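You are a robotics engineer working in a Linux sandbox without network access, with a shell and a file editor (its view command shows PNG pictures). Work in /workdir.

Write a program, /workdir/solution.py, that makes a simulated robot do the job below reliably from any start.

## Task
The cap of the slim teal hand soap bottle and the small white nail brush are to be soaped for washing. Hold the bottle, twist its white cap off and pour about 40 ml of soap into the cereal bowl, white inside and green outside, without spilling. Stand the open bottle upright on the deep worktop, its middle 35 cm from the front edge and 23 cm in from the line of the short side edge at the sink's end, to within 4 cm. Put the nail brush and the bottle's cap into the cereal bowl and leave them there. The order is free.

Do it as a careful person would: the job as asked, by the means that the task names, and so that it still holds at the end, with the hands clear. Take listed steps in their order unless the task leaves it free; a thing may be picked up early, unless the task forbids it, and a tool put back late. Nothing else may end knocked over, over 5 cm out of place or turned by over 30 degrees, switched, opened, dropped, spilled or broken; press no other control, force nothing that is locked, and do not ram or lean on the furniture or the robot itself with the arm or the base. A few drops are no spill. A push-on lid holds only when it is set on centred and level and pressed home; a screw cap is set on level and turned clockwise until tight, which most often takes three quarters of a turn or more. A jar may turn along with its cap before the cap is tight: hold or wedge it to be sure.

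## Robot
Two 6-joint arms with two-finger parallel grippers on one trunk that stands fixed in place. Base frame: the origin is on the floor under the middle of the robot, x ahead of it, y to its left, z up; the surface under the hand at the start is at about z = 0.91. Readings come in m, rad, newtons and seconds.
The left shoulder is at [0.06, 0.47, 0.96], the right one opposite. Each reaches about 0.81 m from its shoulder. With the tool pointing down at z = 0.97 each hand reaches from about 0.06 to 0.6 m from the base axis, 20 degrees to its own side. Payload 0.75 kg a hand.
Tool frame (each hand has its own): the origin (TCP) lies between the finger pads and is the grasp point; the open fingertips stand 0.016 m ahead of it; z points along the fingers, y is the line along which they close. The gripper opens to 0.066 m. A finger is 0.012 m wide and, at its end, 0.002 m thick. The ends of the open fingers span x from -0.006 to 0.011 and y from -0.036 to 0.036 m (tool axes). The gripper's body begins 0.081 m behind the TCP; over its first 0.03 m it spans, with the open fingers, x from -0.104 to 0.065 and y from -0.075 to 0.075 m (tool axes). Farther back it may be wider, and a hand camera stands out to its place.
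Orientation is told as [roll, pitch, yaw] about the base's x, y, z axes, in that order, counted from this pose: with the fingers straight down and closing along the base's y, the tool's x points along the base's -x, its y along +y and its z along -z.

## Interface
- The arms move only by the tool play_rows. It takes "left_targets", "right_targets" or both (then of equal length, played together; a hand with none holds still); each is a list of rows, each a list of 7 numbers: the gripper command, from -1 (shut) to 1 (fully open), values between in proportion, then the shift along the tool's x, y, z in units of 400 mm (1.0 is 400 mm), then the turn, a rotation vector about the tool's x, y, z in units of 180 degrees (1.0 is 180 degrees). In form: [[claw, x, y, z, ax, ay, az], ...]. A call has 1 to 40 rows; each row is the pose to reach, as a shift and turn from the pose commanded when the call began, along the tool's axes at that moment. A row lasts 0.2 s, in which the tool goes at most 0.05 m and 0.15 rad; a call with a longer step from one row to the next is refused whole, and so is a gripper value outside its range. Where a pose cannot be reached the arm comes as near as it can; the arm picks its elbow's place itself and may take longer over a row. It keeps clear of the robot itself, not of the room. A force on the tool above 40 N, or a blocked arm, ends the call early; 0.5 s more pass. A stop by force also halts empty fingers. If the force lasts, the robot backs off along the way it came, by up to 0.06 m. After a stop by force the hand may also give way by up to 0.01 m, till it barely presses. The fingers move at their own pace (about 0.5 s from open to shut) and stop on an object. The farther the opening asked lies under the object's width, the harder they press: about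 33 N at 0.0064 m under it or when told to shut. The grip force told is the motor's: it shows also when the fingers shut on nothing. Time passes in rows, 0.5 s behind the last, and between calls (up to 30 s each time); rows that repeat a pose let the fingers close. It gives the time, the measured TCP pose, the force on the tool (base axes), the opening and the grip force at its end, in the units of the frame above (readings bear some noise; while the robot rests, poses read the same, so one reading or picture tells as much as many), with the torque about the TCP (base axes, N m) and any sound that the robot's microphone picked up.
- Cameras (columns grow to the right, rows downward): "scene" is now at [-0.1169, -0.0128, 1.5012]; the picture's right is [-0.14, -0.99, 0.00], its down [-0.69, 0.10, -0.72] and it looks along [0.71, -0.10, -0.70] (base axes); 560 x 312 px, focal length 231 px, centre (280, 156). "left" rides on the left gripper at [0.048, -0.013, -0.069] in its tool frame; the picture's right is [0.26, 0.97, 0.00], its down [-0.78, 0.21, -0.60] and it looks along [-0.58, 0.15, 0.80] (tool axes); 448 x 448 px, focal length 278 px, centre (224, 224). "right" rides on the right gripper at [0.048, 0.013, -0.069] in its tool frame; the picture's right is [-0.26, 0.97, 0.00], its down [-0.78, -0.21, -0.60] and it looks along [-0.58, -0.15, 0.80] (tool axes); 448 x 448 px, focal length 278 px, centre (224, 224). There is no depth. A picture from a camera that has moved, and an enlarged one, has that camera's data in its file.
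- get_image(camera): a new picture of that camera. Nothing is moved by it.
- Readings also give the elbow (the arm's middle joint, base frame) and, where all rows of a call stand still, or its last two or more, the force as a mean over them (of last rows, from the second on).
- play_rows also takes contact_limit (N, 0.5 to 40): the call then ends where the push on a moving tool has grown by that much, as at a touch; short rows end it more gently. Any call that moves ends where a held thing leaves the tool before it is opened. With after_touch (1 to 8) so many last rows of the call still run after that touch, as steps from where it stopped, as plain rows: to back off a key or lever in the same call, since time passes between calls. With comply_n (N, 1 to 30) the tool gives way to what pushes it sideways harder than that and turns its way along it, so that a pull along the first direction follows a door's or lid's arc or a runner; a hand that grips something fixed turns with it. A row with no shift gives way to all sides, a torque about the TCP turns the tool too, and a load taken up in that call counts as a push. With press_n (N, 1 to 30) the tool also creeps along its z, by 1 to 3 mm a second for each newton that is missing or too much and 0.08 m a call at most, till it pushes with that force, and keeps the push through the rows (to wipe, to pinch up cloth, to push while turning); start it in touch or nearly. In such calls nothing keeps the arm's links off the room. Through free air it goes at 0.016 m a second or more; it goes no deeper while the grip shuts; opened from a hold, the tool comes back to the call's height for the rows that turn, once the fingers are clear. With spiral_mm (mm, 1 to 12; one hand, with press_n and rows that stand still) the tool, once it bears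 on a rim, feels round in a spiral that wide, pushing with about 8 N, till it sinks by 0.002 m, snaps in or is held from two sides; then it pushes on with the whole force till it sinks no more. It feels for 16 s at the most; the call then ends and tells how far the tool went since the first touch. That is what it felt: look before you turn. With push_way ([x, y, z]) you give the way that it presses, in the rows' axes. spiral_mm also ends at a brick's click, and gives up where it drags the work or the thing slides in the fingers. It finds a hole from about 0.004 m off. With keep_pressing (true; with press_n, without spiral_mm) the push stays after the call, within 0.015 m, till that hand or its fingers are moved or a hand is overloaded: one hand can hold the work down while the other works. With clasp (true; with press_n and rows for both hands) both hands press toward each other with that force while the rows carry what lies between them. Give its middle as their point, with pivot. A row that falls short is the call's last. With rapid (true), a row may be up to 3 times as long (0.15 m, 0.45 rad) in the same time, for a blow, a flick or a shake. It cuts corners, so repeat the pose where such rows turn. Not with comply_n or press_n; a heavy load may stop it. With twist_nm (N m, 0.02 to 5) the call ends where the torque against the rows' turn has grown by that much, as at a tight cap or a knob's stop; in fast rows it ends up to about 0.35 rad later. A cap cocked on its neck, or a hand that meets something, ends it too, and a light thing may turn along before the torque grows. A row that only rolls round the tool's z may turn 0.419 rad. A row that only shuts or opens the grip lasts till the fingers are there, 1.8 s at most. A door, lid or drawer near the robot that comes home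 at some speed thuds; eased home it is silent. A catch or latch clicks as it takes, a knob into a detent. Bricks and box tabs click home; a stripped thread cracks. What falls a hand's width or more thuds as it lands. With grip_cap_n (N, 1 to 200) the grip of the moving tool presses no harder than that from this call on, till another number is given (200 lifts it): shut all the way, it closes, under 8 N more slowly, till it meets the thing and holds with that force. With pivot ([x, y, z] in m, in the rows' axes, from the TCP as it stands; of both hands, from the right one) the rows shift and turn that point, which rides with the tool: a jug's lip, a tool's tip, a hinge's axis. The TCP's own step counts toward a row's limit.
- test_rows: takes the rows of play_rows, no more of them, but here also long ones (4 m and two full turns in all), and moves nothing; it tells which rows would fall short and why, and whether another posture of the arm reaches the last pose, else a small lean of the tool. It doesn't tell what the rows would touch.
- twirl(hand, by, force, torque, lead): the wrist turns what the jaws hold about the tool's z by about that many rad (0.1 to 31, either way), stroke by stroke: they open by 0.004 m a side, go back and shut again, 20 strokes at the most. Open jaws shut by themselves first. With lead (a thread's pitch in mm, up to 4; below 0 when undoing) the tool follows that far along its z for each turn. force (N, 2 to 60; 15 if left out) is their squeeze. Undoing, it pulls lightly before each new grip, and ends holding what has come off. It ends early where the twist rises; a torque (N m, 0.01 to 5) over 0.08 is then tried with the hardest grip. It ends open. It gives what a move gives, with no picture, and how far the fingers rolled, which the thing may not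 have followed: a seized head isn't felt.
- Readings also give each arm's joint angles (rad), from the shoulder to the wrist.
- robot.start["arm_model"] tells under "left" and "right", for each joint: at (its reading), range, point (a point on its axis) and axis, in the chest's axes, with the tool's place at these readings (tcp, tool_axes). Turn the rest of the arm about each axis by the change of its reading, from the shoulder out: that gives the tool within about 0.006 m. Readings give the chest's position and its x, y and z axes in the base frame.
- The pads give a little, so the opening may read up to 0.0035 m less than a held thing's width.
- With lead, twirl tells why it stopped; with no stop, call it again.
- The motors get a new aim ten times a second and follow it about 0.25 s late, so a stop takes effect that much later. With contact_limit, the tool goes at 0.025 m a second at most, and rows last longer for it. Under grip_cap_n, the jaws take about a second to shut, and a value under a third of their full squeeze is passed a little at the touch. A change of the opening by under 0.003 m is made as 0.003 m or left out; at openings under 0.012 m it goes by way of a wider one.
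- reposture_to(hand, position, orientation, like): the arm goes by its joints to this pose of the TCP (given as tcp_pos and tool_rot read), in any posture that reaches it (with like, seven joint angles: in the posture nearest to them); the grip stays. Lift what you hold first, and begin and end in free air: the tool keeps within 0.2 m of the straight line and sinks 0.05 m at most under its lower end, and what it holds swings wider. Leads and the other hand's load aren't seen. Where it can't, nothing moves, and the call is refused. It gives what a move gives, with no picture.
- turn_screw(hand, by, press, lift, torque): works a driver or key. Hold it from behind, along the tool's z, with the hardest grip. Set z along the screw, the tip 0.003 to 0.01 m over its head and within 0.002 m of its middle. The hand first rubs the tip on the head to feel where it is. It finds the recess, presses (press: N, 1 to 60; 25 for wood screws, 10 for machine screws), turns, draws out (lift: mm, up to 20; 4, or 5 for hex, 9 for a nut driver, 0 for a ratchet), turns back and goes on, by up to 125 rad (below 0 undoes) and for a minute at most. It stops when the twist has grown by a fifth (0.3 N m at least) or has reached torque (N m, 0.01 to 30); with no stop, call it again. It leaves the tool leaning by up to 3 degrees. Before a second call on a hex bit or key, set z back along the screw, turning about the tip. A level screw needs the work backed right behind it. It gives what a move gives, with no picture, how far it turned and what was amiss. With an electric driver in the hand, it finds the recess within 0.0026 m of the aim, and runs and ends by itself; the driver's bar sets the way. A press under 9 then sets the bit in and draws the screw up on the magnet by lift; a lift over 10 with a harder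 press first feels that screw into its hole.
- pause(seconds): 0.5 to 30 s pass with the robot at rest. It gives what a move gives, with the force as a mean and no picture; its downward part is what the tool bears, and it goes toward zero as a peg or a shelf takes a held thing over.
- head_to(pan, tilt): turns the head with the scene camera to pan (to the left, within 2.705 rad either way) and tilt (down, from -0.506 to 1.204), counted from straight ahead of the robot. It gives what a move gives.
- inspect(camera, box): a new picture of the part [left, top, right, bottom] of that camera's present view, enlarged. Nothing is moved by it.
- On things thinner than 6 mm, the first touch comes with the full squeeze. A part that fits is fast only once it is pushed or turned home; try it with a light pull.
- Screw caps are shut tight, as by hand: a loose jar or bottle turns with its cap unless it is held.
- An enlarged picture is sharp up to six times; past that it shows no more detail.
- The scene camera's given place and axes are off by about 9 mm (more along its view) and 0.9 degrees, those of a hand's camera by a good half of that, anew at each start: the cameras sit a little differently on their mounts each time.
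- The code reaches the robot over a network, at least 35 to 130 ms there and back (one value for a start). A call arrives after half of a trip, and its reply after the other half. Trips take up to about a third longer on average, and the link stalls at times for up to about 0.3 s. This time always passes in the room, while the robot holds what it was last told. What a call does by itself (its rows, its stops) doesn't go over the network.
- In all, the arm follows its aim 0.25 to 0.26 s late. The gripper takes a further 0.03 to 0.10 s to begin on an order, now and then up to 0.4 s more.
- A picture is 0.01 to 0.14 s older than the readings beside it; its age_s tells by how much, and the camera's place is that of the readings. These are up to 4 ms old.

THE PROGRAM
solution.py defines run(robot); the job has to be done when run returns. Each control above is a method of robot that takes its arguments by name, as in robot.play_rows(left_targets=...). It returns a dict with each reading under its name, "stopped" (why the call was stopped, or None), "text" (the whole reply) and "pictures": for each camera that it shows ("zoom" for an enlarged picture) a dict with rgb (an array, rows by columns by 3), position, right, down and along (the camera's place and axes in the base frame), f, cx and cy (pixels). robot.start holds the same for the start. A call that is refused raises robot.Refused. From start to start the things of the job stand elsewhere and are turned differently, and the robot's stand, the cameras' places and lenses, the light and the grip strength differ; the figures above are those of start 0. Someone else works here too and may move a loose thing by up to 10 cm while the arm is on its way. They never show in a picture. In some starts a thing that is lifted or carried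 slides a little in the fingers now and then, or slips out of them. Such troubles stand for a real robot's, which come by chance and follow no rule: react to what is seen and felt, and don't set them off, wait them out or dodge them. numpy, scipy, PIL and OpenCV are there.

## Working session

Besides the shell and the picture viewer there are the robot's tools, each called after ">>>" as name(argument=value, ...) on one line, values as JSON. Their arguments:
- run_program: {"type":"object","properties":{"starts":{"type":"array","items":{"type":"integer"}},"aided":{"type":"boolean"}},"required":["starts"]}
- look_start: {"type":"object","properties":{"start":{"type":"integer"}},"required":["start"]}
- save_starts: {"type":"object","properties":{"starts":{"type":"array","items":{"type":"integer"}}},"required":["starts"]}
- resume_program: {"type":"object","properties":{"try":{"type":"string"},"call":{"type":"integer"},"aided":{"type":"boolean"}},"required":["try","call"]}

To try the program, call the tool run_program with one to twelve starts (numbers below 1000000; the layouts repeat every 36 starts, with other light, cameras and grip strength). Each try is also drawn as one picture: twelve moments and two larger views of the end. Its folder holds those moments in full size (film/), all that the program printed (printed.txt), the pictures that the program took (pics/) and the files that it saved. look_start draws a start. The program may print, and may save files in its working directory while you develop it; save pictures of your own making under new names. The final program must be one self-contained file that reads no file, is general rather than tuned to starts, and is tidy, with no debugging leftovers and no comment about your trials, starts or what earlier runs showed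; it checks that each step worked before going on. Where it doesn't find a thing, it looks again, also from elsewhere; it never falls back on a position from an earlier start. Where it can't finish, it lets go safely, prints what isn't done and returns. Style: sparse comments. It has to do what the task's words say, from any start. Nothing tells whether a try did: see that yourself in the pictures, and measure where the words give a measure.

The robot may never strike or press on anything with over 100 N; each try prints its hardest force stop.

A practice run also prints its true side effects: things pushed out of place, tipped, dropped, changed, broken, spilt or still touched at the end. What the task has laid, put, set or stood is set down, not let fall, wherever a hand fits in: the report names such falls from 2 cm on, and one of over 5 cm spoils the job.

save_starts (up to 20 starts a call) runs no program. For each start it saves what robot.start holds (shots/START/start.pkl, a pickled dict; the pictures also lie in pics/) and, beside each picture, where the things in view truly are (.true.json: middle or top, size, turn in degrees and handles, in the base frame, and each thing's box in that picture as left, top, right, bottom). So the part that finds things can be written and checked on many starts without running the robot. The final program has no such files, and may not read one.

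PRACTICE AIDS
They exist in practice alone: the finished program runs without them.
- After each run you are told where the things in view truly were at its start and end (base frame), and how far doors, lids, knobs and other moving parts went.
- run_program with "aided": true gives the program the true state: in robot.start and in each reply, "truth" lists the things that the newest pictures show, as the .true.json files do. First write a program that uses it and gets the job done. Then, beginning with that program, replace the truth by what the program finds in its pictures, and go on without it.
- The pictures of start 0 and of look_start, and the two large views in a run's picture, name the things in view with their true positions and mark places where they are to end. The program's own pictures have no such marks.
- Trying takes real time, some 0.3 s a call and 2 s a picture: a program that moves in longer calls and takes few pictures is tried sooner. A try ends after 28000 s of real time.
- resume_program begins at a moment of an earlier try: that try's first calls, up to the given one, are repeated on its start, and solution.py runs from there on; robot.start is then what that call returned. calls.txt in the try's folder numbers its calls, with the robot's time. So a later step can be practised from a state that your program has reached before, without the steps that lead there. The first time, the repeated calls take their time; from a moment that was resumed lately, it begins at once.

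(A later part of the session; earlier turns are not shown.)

```bash
cd /workdir; cat src/h_plan* src/i_seek*
```

```text
# ---------------------------------------------------------------- ways of doing each step

POUR_TILTS = np.arange(0, 105, 7.5) * DEGREE
CAP_GRASP = Pose(CAP_SEAT.p + 0.0185 * UP, TOOL_DOWN)
CAP_OPENING, CAP_STROKE = 0.042, 0.8


def lowered(thing, poses, floor):
    """The poses, raised or lowered till the thing rests on floor(level places, reach)."""
    centres, radii = thing.balls_at(poses)
    return poses.shifted((floor(centres, radii) + radii - centres[..., 2]).max(-1)[:, None] * UP)


def leaning(thing, hold, x, y, yaw, lean):
    """Poses of a held thing, tilted about the line along which the fingers close."""
    return standing(x, y, yaw) * Pose(np.zeros((len(x), 3)), turn(hold.R[1], lean))


def pouring(bowl, hold, style, tilts):
    """Tool poses that tip the bottle sideways with its lip over the bowl."""
    yaw, way, height, short = style
    R = turn(heading(yaw), way * tilts) @ turn(UP, yaw - bearing(hold.R[2]))
    over = RIM_HEIGHT + height + 0.165 * np.maximum(np.cos(tilts) - 0.12, 0)
    lips = bowl.p + 0.012 * heading(yaw - way * np.pi / 2) - short * heading(yaw) + over[:, None] * UP
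    return Pose(lips - R @ LIP, R) * hold.inv()


def blocked(eye, points, balls):
    """Which of the points the balls hide from the eye."""
    centres, radii = balls[0].reshape(-1, 3) - eye, np.resize(balls[1], balls[0].size // 3)
    rays = (points - eye) / np.linalg.norm(points - eye, axis=1)[:, None]
    return (np.sum(centres ** 2, 1) - (rays @ centres.T) ** 2 < (np.abs(radii) + 0.006) ** 2).any(1)


class Planner:
    """Finds, for each step, the way that leaves most room. Each method gives a Way or None."""

    def __init__(self, room, eyes):
        self.room, self.eyes = room, eyes

    def on_worktop(self, hand, thing, tool):
        """In along the fingers to a thing that stands on the worktop and up with it, or the same backward."""
        poses = through([tool.backed(thing.back), tool, tool.shifted(thing.lift * UP)])
        return self.room.rate(hand, poses, thing.opening, but=thing)

    def picks(self, thing, pose, hand, options):
        """The (way, grasp) pairs for taking the thing at that pose, best first."""
        found = []
        for grasp in options:
            tool = pose * grasp.tool
            if np.linalg.norm(tool.apply(WRIST) - SHOULDER[hand]) < UPPER_ARM + FOREARM:
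                way = self.on_worktop(hand, thing, tool)
                if way:
                    score = way.score + grasp.liking - 0.12 * thing.tries[hand, grasp.kind]
                    found.append((way._replace(score=score), grasp))
        return sorted(found, key=lambda pair: -pair[0].score)

    def set_down(self, hand, thing, hold, places, likings):
        k, yaw, lean = choices(range(len(places)), np.arange(24) * np.pi / 12, thing.leans)
        k = k.astype(int)
        poses = lowered(thing, leaning(thing, hold, *places[k, :2].T, yaw, lean), lambda centres, radii: TABLE)
        return self.room.best_way(hand, poses * hold.inv(), likings[k] - 0.5 * np.abs(lean),
                                  lambda tool: self.on_worktop(hand, thing, tool), thing.opening, thing)

    def to_goal(self, hand, bottle, hold):
        offsets = np.vstack([np.zeros(3), ring(0.01, 0.01, 0, n=8), ring(0.02, 0.02, 0, n=8)])
        places = self.room.corner + GOAL_FROM_CORNER + offsets
        free = (self.room.elbow_room(bottle, places) > 0.008) & (self.room.cells(self.room.bare, places) > 0.035)
        if free.any():
            return self.set_down(hand, bottle, hold, places[free], -35 * np.linalg.norm(offsets[free], axis=1))

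    def aside(self, hand, thing, hold, takers):
        """Sets a thing down where one of the takers, (hand, grasps) pairs, can pick it up; with none, anywhere."""
        room = self.room
        places = grid(room.corner + 0.06, room.corner + [0.4, 0.5, 0], 0.035).reshape(-1, 3)
        places = places[(room.cells(room.bare, places) > thing.radius + 0.025) & (room.elbow_room(thing, places) > 0.03)]
        if not len(places):
            return None
        likings = 4 * np.minimum(room.elbow_room(thing, places) - 0.11, 0)
        likings -= 0.3 * np.linalg.norm(places - room.arms[hand].aimed().p, axis=1)
        if not isinstance(thing, Bottle):
            likings += 4 * np.minimum(np.linalg.norm(places - room.corner - GOAL_FROM_CORNER, axis=1) - 0.16, 0)
        if not takers:
            return self.set_down(hand, thing, hold, places, likings)
        k, yaw, lean = choices(range(len(places)), np.arange(16) * np.pi / 8, thing.leans)
        k = k.astype(int)
        upright = standing(*places[k, :2].T, yaw)
        reach = [joint_margin(solve_arm(taker, upright * grasp.tool, 1 - 2 * side))
                 for taker, options in takers for grasp in options for side in (0, 1)]
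        likings = likings[k] - 0.5 * np.abs(lean) - np.where(np.max(reach, 0) > 0.12, 0, np.inf)
        poses = lowered(thing, leaning(thing, hold, *places[k, :2].T, yaw, lean), lambda centres, radii: TABLE)

        def judge(tool):
            way, left = self.on_worktop(hand, thing, tool), self.left_at(thing, tool * hold)
            onward = way and [pick[0].score for taker, options in takers for pick in self.picks(thing, left, taker, options)]
            return way._replace(score=min(way.score, max(onward))) if onward else None

        return room.best_way(hand, poses * hold.inv(), likings, judge, thing.opening, thing)

    @staticmethod
    def left_at(thing, pose):
        """Where a thing that is let go at that pose comes to stand."""
        return standing(*pose.apply(thing.middle)[:2], pose.yaw())

    def sunk_at(self, thing, pose):
        """Where a thing that is let go at that pose comes to lie in the bowl."""
        bowl = self.room.bowl.pose.p
        off = (pose.apply(thing.middle) - bowl) * [1, 1, 0]
        off = unit(off) * min(np.linalg.norm(off), max(0.034 - thing.radius, 0.008))
        return standing(*(bowl + off)[:2], pose.yaw(), WALL_HEIGHT[0])

    def into_bowl(self, hand, thing, hold):
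        room, bowl = self.room, self.room.bowl.pose
        spots = bowl.apply(np.vstack([np.zeros(3), ring(0.012, 0.012, 0, n=6), ring(0.025, 0.025, 0, n=8),
                                      ring(0.04, 0.04, 0, n=10)]))
        k, yaw, lean, roll = choices(range(len(spots)), np.arange(16) * np.pi / 8, np.arange(-3, 4) / 4, (0, -0.3, 0.3))
        poses = leaning(thing, hold, *spots[k.astype(int), :2].T, yaw, lean)
        poses = poses * Pose(np.zeros((len(k), 3)), turn(hold.R[2], roll)) * Pose(-thing.middle)

        def floor(centres, radii):
            out = np.linalg.norm((centres - bowl.p)[..., :2], axis=-1) + 0.6 * radii
            return TABLE + np.interp(out, WALL_RADIUS, WALL_HEIGHT) + 0.004

        poses = lowered(thing, poses, floor)
        likings = -0.3 * np.abs(lean) - 0.5 * np.abs(roll)
        if isinstance(thing, Cap):
            likings += 12 * np.minimum(np.linalg.norm(spots - bowl.p, axis=1), 0.025)[k.astype(int)] - 0.3
        k, spare = choices(range(len(k)), (0.0, 0.006, 0.012, 0.019))
        poses, likings = poses[k.astype(int)].shifted(spare[:, None] * UP), likings[k.astype(int)]
        for other in room.loose:
            if other.sunk_at and other is not thing:
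                likings += 40 * np.minimum(ball_gap(thing.balls_at(poses), other.balls_at(other.sunk_at)) - 0.001, 0)
        fall = poses.apply(thing.middle)[:, 2] - thing.middle[2] - TABLE - WALL_HEIGHT[0]
        likings -= np.interp(fall, [0.009, 0.017, 0.04], [0, 0.2, 1.5], right=np.inf)
        rise, opening = (RIM_HEIGHT + 0.01) * UP, thing.loose_opening
        return room.best_way(hand, poses * hold.inv(), likings, lambda tool: room.rate(
            hand, through([tool.shifted(rise), tool], 0.012), opening, thing), opening, thing)

    def pour(self, hand, bottle, hold):
        """The way's poses are the style that pouring takes; those that leave the puddle in view come first."""
        room, bowl, eye, best = self.room, self.room.bowl.pose, self.eyes.whole.pose.p, None
        puddle = bowl.apply(ring(0.043, 0.043, 0.019))
        puddle = puddle[(puddle - bowl.p) @ unit((bowl.p - eye) * [1, 1, 0]) > -0.012]
        for height, short, swing, way in product((0.055, 0.07, 0.09), (0.0, 0.012, 0.024), np.arange(-7, 8) * 0.15, (1, -1)):
            liking = -8 * (height - 0.07) - 14 * (short - 0.012) - 0.1 * abs(swing)
            if best and best.score > 1 + liking:
                continue
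            style = bearing(bowl.p - SHOULDER[hand]) + swing, way, height, short
            found = room.rate(hand, pouring(bowl, hold, style, POUR_TILTS), 0.03, bottle, (bottle, hold))
            if found:
                hidden = blocked(eye, puddle, arm_balls(hand, found.joints[10:13], 0.03, (bottle, hold)))
                score = found.score + liking - 0.7 * ramp(hidden.mean(), 0.1, 0.7)
                if not best or score > best.score:
                    best = found._replace(score=score, poses=style)
        return best

    def on_cap(self, hand, bottle_pose, holder_balls):
        """Down on the cap and through a stroke; the way's poses are the seat halfway through the stroke."""
        best = None
        for roll in np.arange(12) * np.pi / 6:
            seat = bottle_pose * CAP_GRASP * Pose(np.zeros(3), turn(UP, roll))
            if seat.R[:, 0] @ (holder_balls[0][0, -6] - seat.p) > -0.1:
                continue
            a, b = [seat * Pose(np.zeros(3), turn(UP, angle)) for angle in (CAP_STROKE, -CAP_STROKE)]
            way = self.room.rate(hand, through([seat.backed(0.06), seat, a, seat, b, b.backed(0.05)], 0.03, 0.25),
                                 CAP_OPENING, spare=lambda balls: ball_gap(balls, holder_balls) + 0.016)
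            if way and (not best or way.score > best.score):
                best = way._replace(poses=seat)
        return best

    def uncap(self, hand, bottle, hold):
        """Holds the bottle out to the other hand; the way's poses are that hand's way."""
        room, other = self.room, OTHER[hand]
        x, y, lift, swing, tilt = choices(room.corner[0] + np.arange(0.05, 0.26, 0.05), np.arange(-0.15, 0.21, 0.05),
                                          (0.05, 0.075, 0.11), np.arange(-0.75, 0.8, 0.25), (0.0, 0.2, 0.4, 0.6))
        y = -SIDE[hand] * y
        yaw = np.arctan2(y - SHOULDER[hand][1], x - SHOULDER[hand][0]) + swing - bearing(hold.R[2])
        axis = np.cross(UP, hold.R[2])
        poses = standing(x, y, yaw, lift + 0.087) * Pose(np.zeros((len(x), 3)), turn(unit(axis), tilt)) * Pose(-0.087 * UP)
        reach, own_reach = [np.linalg.norm(SHOULDER[h] - (poses * tool).apply(WRIST), axis=1)
                            for h, tool in ((other, CAP_GRASP), (hand, hold.inv()))]
        likings = -0.4 * tilt - 2 * lift - 0.3 * np.abs(swing) - 5 * np.maximum(room.corner[1] + 0.06 - y, 0)
        likings -= np.where(reach < 0.59, 0.4 * ramp(np.maximum(reach, own_reach), 0.55, 0.59), np.inf)

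        def judge(tool):
            way = room.rate(hand, through([tool, tool]), 0.03, bottle, (bottle, hold))
            partner = way and self.on_cap(other, tool * hold, arm_balls(hand, way.joints[0], 0.03))
            return partner and way._replace(score=min(way.score, partner.score), poses=partner)

        return room.best_way(hand, poses * hold.inv(), likings, judge, 0.03, bottle)

    def out_of_way(self, hand):
        """A posture that holds the bottle upright at the arm's own side."""
        thing, hold = self.room.load(hand)
        swing, reach, lift = choices((0.0, 0.25, 0.5, 0.75), (0.42, 0.5), (0.1, 0.16, 0.24))
        yaw = -SIDE[hand] * swing
        poses = standing(SHOULDER[hand][0] + reach * np.cos(yaw), SHOULDER[hand][1] + reach * np.sin(yaw),
                         yaw - bearing(hold.R[2]), lift)
        way = self.room.best_way(hand, poses * hold.inv(), -swing - lift, lambda tool: self.room.rate(
            hand, through([tool, tool]), 0.03, thing, (thing, hold), lambda b: self.room.gap(b) - 0.01), 0.03)
        return way.joints[0] if way else self.room.arms[hand].aim

    def viewpoint(self, hand, point, yaw):
        """Aims the hand's camera at a point from above, looking about along yaw."""
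        swing, down, distance = choices(np.arange(-1.2, 1.3, 0.3), (0.5, 0.7, 0.9), (0.26, 0.32, 0.4))
        R = np.array([tool_axes(yaw + s, d + 0.64) for s, d in zip(swing, down)])
        ends = Pose(point - R @ np.array([0.048, 0, -0.069]) - distance[:, None] * (R @ np.array([-0.58, 0, 0.81])), R)
        room, likings = self.room, -0.5 * np.abs(swing) - 0.3 * np.abs(down - 0.7) - distance
        return room.best_way(hand, ends, likings, lambda tool: room.rate(
            hand, through([tool, tool]), FULL_OPENING, None, room.load(hand), lambda b: room.gap(b) - 0.02), FULL_OPENING)


# ---------------------------------------------------------------- keeping track of things

STILL = 0.008


class Finder:
    """Finds the things of the job in pictures, knowing where the others are."""

    def __init__(self, room, eyes):
        self.room, self.eyes = room, eyes

    def clear_for(self, view, thing):
        """The pixels that neither the robot nor the other things of the job take up."""
        room, parts = self.room, []
        for other in [room.bowl, *room.loose]:
            pose = other is not thing and not other.astray and room.whereabouts(other)
            if pose and view.shows(pose.apply(other.middle), -view.size[0] / 3):
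                parts += other.parts_at(pose)
        return view.clear * (cv2.dilate(view.mask(parts), np.ones((3, 3))) == 0)

    def close_up(self, thing, near):
        return self.eyes.zoom(near + thing.middle, 0.42)

    def match(self, view, thing, near, reach):
        """The thing's likeliest pose within about that reach of a place, and how well it shows there."""
        clear = self.clear_for(view, thing)
        score, pose = search(view, clear, thing, near, reach, 0.004, thing.yaws)
        if np.abs(pose.p - near)[:2].max() > reach - 0.006:
            score, pose = search(view, clear, thing, pose.p, 0.024, 0.004, thing.yaws)
        pose, share = fit_standing(view, thing, pose)
        return pose, score * share

    def rematch(self, view, thing, old):
        """The same for a thing that should still stand at that pose."""
        reach = 0.004 if isinstance(thing, Bottle) else 0.016
        score, pose = search(view, self.clear_for(view, thing), thing, old.p, reach, 0.004, [old.yaw()])
        pose, share = fit_standing(view, thing, pose, old)
        return pose, score * share

    def proof_needed(self, view, thing, pose):
        """A thing that doesn't show its mark has to show better, above all among clutter."""
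        room, marked = self.room, thing.marked(view, pose)
        if marked:
            return 0.3
        behind = view.on_level(view.project(pose.p + 0.02 * UP), TABLE)
        if room.bare is None or room.cells(room.bare, pose.p) < 0.008 or room.cells(room.bare, behind) < 0.002:
            return 0.55 if marked is None else np.inf
        return 0.45 if marked is not None else 0.22 if thing.fallen else 0.3

    def spot(self, view, thing, near, reach):
        pose, proof = self.match(view, thing, near, reach)
        return pose if proof > self.proof_needed(view, thing, pose) else None

    def respot(self, view, thing):
        pose, proof = self.rematch(view, thing, thing.pose)
        return pose if proof > (0.12 if view.close else 0.18) and span(pose.p, thing.pose.p) < 0.02 else None

    def strayed(self, thing, old):
        """How far the head sees a thing from where it saw it before; None where too much is hidden to tell."""
        view = self.close_up(thing, old.p)
        pose, proof = self.match(view, thing, old.p, 0.08)
        off = min(span(pose.p, old.p), span(pose.p, thing.pose.p))
        doubtful = off > STILL and self.rematch(view, thing, old)[1] > 0.85 * proof
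        return None if doubtful or proof < self.proof_needed(view, thing, pose) else off

    def from_head(self, thing, near, reach=0.04):
        return self.spot(self.close_up(thing, near), thing, near, reach)

    def overview(self):
        return self.eyes.zoom(self.room.corner + [0.25, 0.3, 0.03], 0.95)

    def likely_poses(self, view, thing):
        corner, clear = self.room.corner, self.clear_for(view, thing)
        tiles = grid(corner + 0.06, corner + [WORK_DEPTH - 0.05, WORK_WIDTH, 0], 0.125).reshape(-1, 3)
        found = [search(view, clear, thing, tile, 0.064, 0.008, thing.yaws) for tile in tiles]
        found = sorted((f for f in found if f[0] > 0.2), key=lambda f: -f[0] - 0.2 * bool(thing.marked(view, f[1])))
        return [pose for _, pose in found[:5]]

    def scan(self, thing, view=None):
        """Tries the likeliest places of the work area that a view, or else the head, shows."""
        view = view or self.overview()
        for rough in self.likely_poses(view, thing):
            pose = self.spot(view, thing, rough.p, 0.04) if view.close else self.from_head(thing, rough.p)
            if pose:
                return pose

    def vacated(self, view, thing):
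        """Whether bare worktop shows where the thing should be."""
        middle = thing.pose.apply(thing.middle)
        if not view.shows(middle, -view.size[0] / 8):
            return False
        depth = ndimage.distance_transform_edt(view.mask(thing.parts_at(thing.pose)))
        core = depth > 0.15 * thing.radius * view.pixels_per_metre(middle)
        return core.any() and (view.bare * self.clear_for(view, thing))[core].mean() > (0.45 if view.close else 0.22)

    def moved(self, thing, hand=None):
        """Whether the head, or an empty hand, sees that a thing has left its place. One that is hidden hasn't."""
        view = self.close_up(thing, thing.pose.p)
        if self.respot(view, thing):
            return False
        pose = self.spot(view, thing, thing.pose.p, 0.1)
        if pose:
            return span(pose.p, thing.pose.p) > 0.02
        if self.vacated(view, thing):
            return True
        view = hand and not self.room.load(hand) and self.eyes.look(hand)
        return bool(view) and self.vacated(view, thing) and not self.respot(view, thing)

    def follow_rim(self, view):
        """Refits the bowl, of which much may be hidden; tells whether it still stands there."""
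        bowl = self.room.bowl
        pose, share = fit_standing(view, bowl, bowl.pose)
        if share > 0.3:
            bowl.pose = pose
        return share > 0.3

    def gauge(self, bottle):
        """The millilitres in the bowl, or None where the puddle is hidden."""
        bowl = self.room.bowl
        view = self.eyes.zoom(bowl.pose.p + 0.04 * UP, 0.3)
        pose, share = fit_rim(view, bowl.pose)
        if share < 0.3 or span(pose.p, bowl.pose.p) > 0.02:
            bowl.astray = True
            raise Trouble("the bowl isn't where it was")
        hidden = cv2.dilate(view.mask(bottle.parts_at(self.room.whereabouts(bottle))), np.ones((25, 25))) > 0
        return soap_in_bowl(view, pose, hidden)

    def hold_of(self, bottle):
        """The bottle's pose in the hand as the head sees it, or None where its broad side doesn't show."""
        tool, head = self.room.arms[bottle.hand].pose(), self.eyes.whole
        middle = (tool * bottle.hold).apply(bottle.middle)
        if abs(tool.R[:, 1] @ heading(bearing(middle - head.pose.p))) < 0.5 or not head.shows(middle, 20):
            return None
        view = self.eyes.zoom(middle, 0.42)
        hold, sureness = fit_held(view, self.clear_for(view, bottle), bottle, tool)
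        return hold if sureness > 0.33 else None
```

```bash
cd /workdir; sed -n 1,300p src/j_job*
```

```text
# ---------------------------------------------------------------- the job

SIGHTS = np.array([PARK, [0.15, -0.35, 1.85, 0.9, 0.9, -0.6], [0.3, -0.45, 1.95, 0.0, 0.45, 1.2],
                   [0.2, -0.3, 2.2, -0.9, -0.6, 0.8], [0.0, -0.5, 2.3, 0.0, -0.5, -0.5]])
HEAD_POSES = ((0.0, 0.75), (-0.3, 0.85), (0.25, 0.65))
LEAST_WIDTH = 0.009
ATTEMPTS = 6


class Spout:
    """Tips the held bottle with its lip over the bowl."""

    def __init__(self, body, bottle, bowl, style):
        self.body, self.bottle, self.bowl, self.style = body, bottle, bowl, style
        self.tilt = 0.0

    def poses(self, tilts):
        return pouring(self.bowl, self.bottle.hold, self.style, tilts)

    def play(self, tilts):
        hand, arm = self.bottle.hand, self.body.arms[self.bottle.hand]
        back = self.poses(np.linspace(tilts[-1], 0, 8))
        self.tilt, arm.way_out = tilts[-1], [back[k] for k in range(1, 8) if tilts[-1] > 0]
        self.body.play(hand, solve_arm(hand, self.poses(tilts), arm.aim[4]))

    def tip(self, tilt):
        self.play(np.linspace(self.tilt, tilt, int(abs(tilt - self.tilt) / 0.08) + 2)[1:])

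    def dip(self, tilt):
        """Tips to a tilt for a second, and back to where nothing runs."""
        if tilt - self.tilt > 10 * DEGREE:
            self.tip(tilt - 7 * DEGREE)
        self.play(tilt - DEGREE * np.array([4, 1.5, 0, 0, 0, 0, 0, 0, 3.5, 7, 7]))


class Job:
    def __init__(self, robot):
        self.body = Body(robot)
        self.arms, self.eyes = self.body.arms, Eyes(self.body)
        self.bowl, self.bottle, self.cap, self.brush = Bowl(), Bottle(), Cap(), Brush()
        self.room = Room(self.arms, self.bowl, [self.bottle, self.cap, self.brush])
        self.plan, self.finder = Planner(self.room, self.eyes), Finder(self.room, self.eyes)
        self.ready = self.checked = False
        self.poured, self.flow_tilt = 0.0, 70 * DEGREE

    # ------------------------------------------------------------ getting about

    def go(self, hand, q):
        """Goes to a posture; on the way down among the things, it looks at them after every few centimetres."""
        arm = self.arms[hand]
        if arm.in_step and np.abs(q - arm.aim).max() < 1e-3:
            return
        path, load = self.room.route(hand, q), self.room.load(hand)
        if path is None:
            if load:
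                load[0].held_by = None
            raise Trouble(f"there is no clear way for the {hand} arm")
        steps = np.diff(tool_at(hand, np.vstack([arm.aim, path])).p, axis=0)
        among = np.any([self.room.could_meet(hand, path, t) for t in self.room.on_worktop() if self.ready], 0)
        looks = np.ceil(np.cumsum(np.linalg.norm(steps, axis=1) * among * (steps[:, 2] < 0.002)) / 0.08)
        for k, part in enumerate(np.split(path, np.flatnonzero(np.diff(looks)) + 1)):
            if k:
                self.watch_things(hand, part)
            self.body.follow(hand, part)

    def watch_things(self, hand, path):
        """Makes sure that what stands near a path is still there; if not, the way out is upward."""
        arm = self.arms[hand]
        for thing in self.room.on_worktop():
            if not thing.astray and self.room.could_meet(hand, path, thing).any() and self.finder.moved(thing, hand):
                thing.astray, above = True, arm.aimed().shifted(0.07 * UP)
                if track(hand, through([arm.aimed(), above]), arm.aim[4], 0.0) is not None:
                    arm.way_out = [above]
                raise Trouble(f"the {thing.name} has been moved")

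    def park(self, *hands):
        for hand in sorted(hands, key=lambda h: self.bottle.hand == h):
            self.go(hand, self.plan.out_of_way(hand) if self.bottle.hand == hand else PARK)

    def leave(self, hand):
        """Backs out of a tight place."""
        arm = self.arms[hand]
        poses, arm.way_out = arm.way_out, []
        if poses:
            self.body.move(hand, *poses, step=0.015)

    # ------------------------------------------------------------ looking

    def look_from_hand(self, hand, point, yaw=None):
        way = self.plan.viewpoint(hand, point, bearing(point - SHOULDER[hand]) if yaw is None else yaw)
        if way:
            self.park(OTHER[hand])
            self.go(hand, way.joints[0])
            return self.eyes.look(hand)

    def free_hands(self):
        return [hand for hand in HANDS if not self.room.load(hand)]

    def sightings(self, thing):
        """Where it was and all over the worktop: from the head, again with the arms out of the way, from the hands."""
        finder = self.finder
        yield thing.pose and finder.from_head(thing, thing.pose.p)
        yield (thing.astray or not thing.pose) and finder.scan(thing)
        self.park(*HANDS)
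        yield thing.pose and finder.from_head(thing, thing.pose.p) or finder.scan(thing)
        places = [self.room.corner + [x, y, 0] for x, y in ((0.22, 0.15), (0.22, 0.45), (0.35, 0.3))]
        for place, hand in product(([thing.pose.p] if thing.pose else []) + places, self.free_hands()):
            view = self.look_from_hand(hand, place + 0.03 * UP)
            yield view and (finder.spot(view, thing, place, 0.06) or finder.scan(thing, view))

    def find(self, thing):
        pose = next((pose for pose in self.sightings(thing) if pose), None)
        if not pose:
            thing.pose = None
            raise Trouble(f"the {thing.name} can't be seen")
        thing.seen_at(pose)

    def review(self):
        """Follows the things on the worktop; one that doesn't show is hidden, unless its place is bare."""
        for thing in sorted(self.room.on_worktop(), key=lambda thing: not thing.astray):
            view = self.finder.close_up(thing, thing.pose.p)
            pose = self.finder.spot(view, thing, thing.pose.p, 0.04)
            if pose:
                thing.seen_at(pose)
            elif thing.astray or self.finder.vacated(view, thing):
                thing.astray = True
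                self.find(thing)
        if not self.bowl.pose:
            self.find(self.bowl)

    def confirm(self, thing, hand, found_at):
        """Makes sure that a thing stands as it did. From so near, a hand judges the bottle's distance badly."""
        finder = self.finder
        pose = thing is not self.bottle and finder.respot(self.eyes.look(hand), thing)
        if pose:
            return thing.seen_at(pose)
        off = finder.strayed(thing, found_at)
        if not (thing is self.bottle and finder.respot(self.eyes.look(hand), thing) if off is None else off < STILL):
            thing.astray = True
            raise Trouble(f"the {thing.name} isn't where it was")

    # ------------------------------------------------------------ getting ready

    def survey(self):
        for hand in HANDS:
            self.body.reposture(hand, PARK)
        for pan, tilt in HEAD_POSES:
            self.room.corner = find_corner(self.eyes.face(pan, tilt))
            if self.room.corner is not None:
                break
        else:
            raise Trouble("the worktop's corner can't be seen")
        self.range_head(self.finder.likely_poses(self.finder.overview(), self.bowl))
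        for thing in (self.bowl, self.bottle, self.brush):
            thing.pose = self.finder.scan(thing)
        self.room.chart(self.eyes.whole, self.room.corner)

    def range_head(self, guesses):
        """Shifts the head's camera along its line of sight till the bowl shows at its true size."""
        for guess in guesses:
            view = self.eyes.zoom(guess.p + 0.04 * UP, 0.3)
            pose, share = fit_rim(view, fit_rim(view, guess)[0])
            if share > 0.8:
                sight = pose.p + RIM_HEIGHT * UP - view.pose.p
                self.eyes.shift_head(sight * (TABLE - pose.p[2]) / sight[2])
                corner = find_corner(self.eyes.whole)
                self.room.corner = self.room.corner if corner is None else corner
                return

    def calibrate(self, hand):
        """Finds the joints' offsets and the camera's place from pictures of the room."""
        arm, shots = self.arms[hand], []
        for q in SIGHTS:
            self.go(hand, q)
            shots.append((arm.joints() - arm.zero, self.eyes.raw(hand)))
            if len(shots) == 1:
                tool = arm.reading()
        zero, turned = fit_joint_zeros(hand, shots)
        arm.aim, arm.zero = arm.aim + zero - arm.zero, zero
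        self.eyes.mount[hand] = Pose(fit_mount([view for _, view in shots], tool), turned)

    def align_head(self):
        """Shifts the head's camera so that it sees the bowl where the hands see it, unless that is moved meanwhile."""
        bowl = self.bowl
        for _ in range(3):
            place = bowl.pose.p
            views = [self.look_from_hand(hand, place + RIM_HEIGHT * UP) for hand in HANDS]
            poses = [self.finder.spot(view, bowl, place, 0.05) for view in views if view]
            self.park(*HANDS)
            self.find(bowl)
            if span(bowl.pose.p, place) < STILL:
                shifts = [pose.p - place for pose in poses if pose]
                shift = sum(shifts, np.zeros(3)) / (len(shifts) + 0.2)
                self.eyes.shift_head(shift)
                for thing in self.room.on_worktop():
                    thing.pose = thing.pose.shifted(shift)
                return self.room.chart(self.eyes.whole, self.room.corner + shift)

    def prepare(self):
        self.survey()
        for hand in HANDS:
            self.calibrate(hand)
            self.park(hand)
        if not self.bowl.pose:
            self.find(self.bowl)
            self.range_head([self.bowl.pose])
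        self.align_head()
        self.ready = True
        for thing in (self.bottle, self.brush):
            if not thing.pose:
                self.find(thing)
                self.room.chart(self.eyes.whole, self.room.corner)

    # ------------------------------------------------------------ picking and placing

    def pick(self, thing, hand, options):
        body, arm, found_at = self.body, self.arms[hand], thing.pose
        self.park(OTHER[hand])
        picks = self.plan.picks(thing, thing.pose, hand, options)
        if picks and thing is self.bottle:
            view = self.look_from_hand(hand, thing.pose.apply(thing.middle), bearing(picks[0][0].poses.R[0, :, 2]))
            thing.seen_at(view and self.finder.spot(view, thing, thing.pose.p, 0.04) or thing.pose)
            picks = self.plan.picks(thing, thing.pose, hand, options)
        if not picks:
            raise Trouble(f"the {hand} hand has no way to take the {thing.name}")
        way, grasp = picks[0]
        thing.tries[hand, grasp.kind] += 1
        body.set_grip(hand, thing.opening)
        self.go(hand, way.joints[0])
        arm.way_out = [way.poses[0]]
        body.settle(hand, 0.003)
        for back in (0.04, 0.0):
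            self.watch_things(hand, way.joints)
            self.confirm(thing, hand, found_at)
            tool = thing.pose * grasp.tool
            body.move(hand, tool.backed(back + 0.03), tool.backed(back))
            body.settle(hand)
        if not LEAST_WIDTH < body.set_grip(hand, 0.0) < thing.loose_opening:
            raise Trouble(f"the fingers didn't shut well on the {thing.name}")
        thing.taken(hand, grasp.hold, grasp.kind, arm.width())
        arm.way_out = [tool.shifted(thing.lift * UP)]
        self.leave(hand)
        self.check_hold(thing)

    def check_hold(self, thing):
        if self.arms[thing.hand].width() < LEAST_WIDTH:
            raise Trouble(f"the {thing.name} has slipped out")

    def check_seat(self):
        """Looks whether the bottle has slid in the fingers. As it tapers, even a small slide changes their opening."""
        bottle, width = self.bottle, self.arms[self.bottle.hand].width()
        self.check_hold(bottle)
        hold = self.finder.hold_of(bottle)
        if not hold:
            return
        slide = np.linalg.norm(hold.apply(bottle.middle) - bottle.hold.apply(bottle.middle))
        swing = np.linalg.norm(rot_vector(hold.R @ bottle.hold.R.T))
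        if max(slide / 0.012, swing / (6 * DEGREE)) > (1.0 if abs(width - bottle.held_width) > 0.001 else 2.2):
            bottle.hold, bottle.held_width, fingers = hold, width, hold.inv().p
            if abs(fingers[0]) > 0.015 or fingers[2] > 0.112:
                bottle.held_by = None
            raise Trouble("the bottle has slid in the fingers")

    def lower(self, hand, tool):
        """Goes down in steps till the worktop holds the hand back; gives the last pose aimed at."""
        arm, heights = self.arms[hand], []
        for depth in np.arange(-0.016, 0.04, 0.008):
            self.body.move(hand, tool.shifted(-depth * UP), step=0.006)
            heights.append(arm.pose().p[2] - tool.p[2])
            sunk = -np.diff(heights)
            if len(sunk) and sunk[-1] < 0.004 and heights[-1] < 0.007 or len(sunk) > 1 and sunk[-2:].sum() < 0.006:
                break
        return arm.aimed()

    def put_down(self, thing, way):
        body, hand, arm = self.body, thing.hand, self.arms[thing.hand]
        tool = way.poses[-1].shifted(-thing.lift * UP)
        self.park(OTHER[hand])
        self.go(hand, way.joints[-1])
        arm.way_out = [way.poses[-1]]
        body.settle(hand)
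        self.watch_things(hand, way.joints)
        self.check_seat() if thing is self.bottle else self.check_hold(thing)
        pressed = self.lower(hand, tool)
        self.check_hold(thing)
        thing.pose, thing.hand = self.plan.left_at(thing, tool * thing.hold), None
        arm.way_out = [pressed.shifted(0.012 * UP), way.poses[0]]
        body.set_grip(hand, thing.opening)
        self.leave(hand)

    def takers(self, thing, finish, options):
        """For each hand, the grasps with which it can finish, as {(hand, kind): score}."""
        ways = {(hand, kind): finish(hand, thing, grasp.hold)
                for hand in HANDS for kind, grasp in {g.kind: g for g in options}.items()}
        return {key: way.score for key, way in ways.items() if way}

    def relay(self, thing, options, scores):
        """A way to put a held thing down where the hand that can best finish with it can take it, or None."""
```

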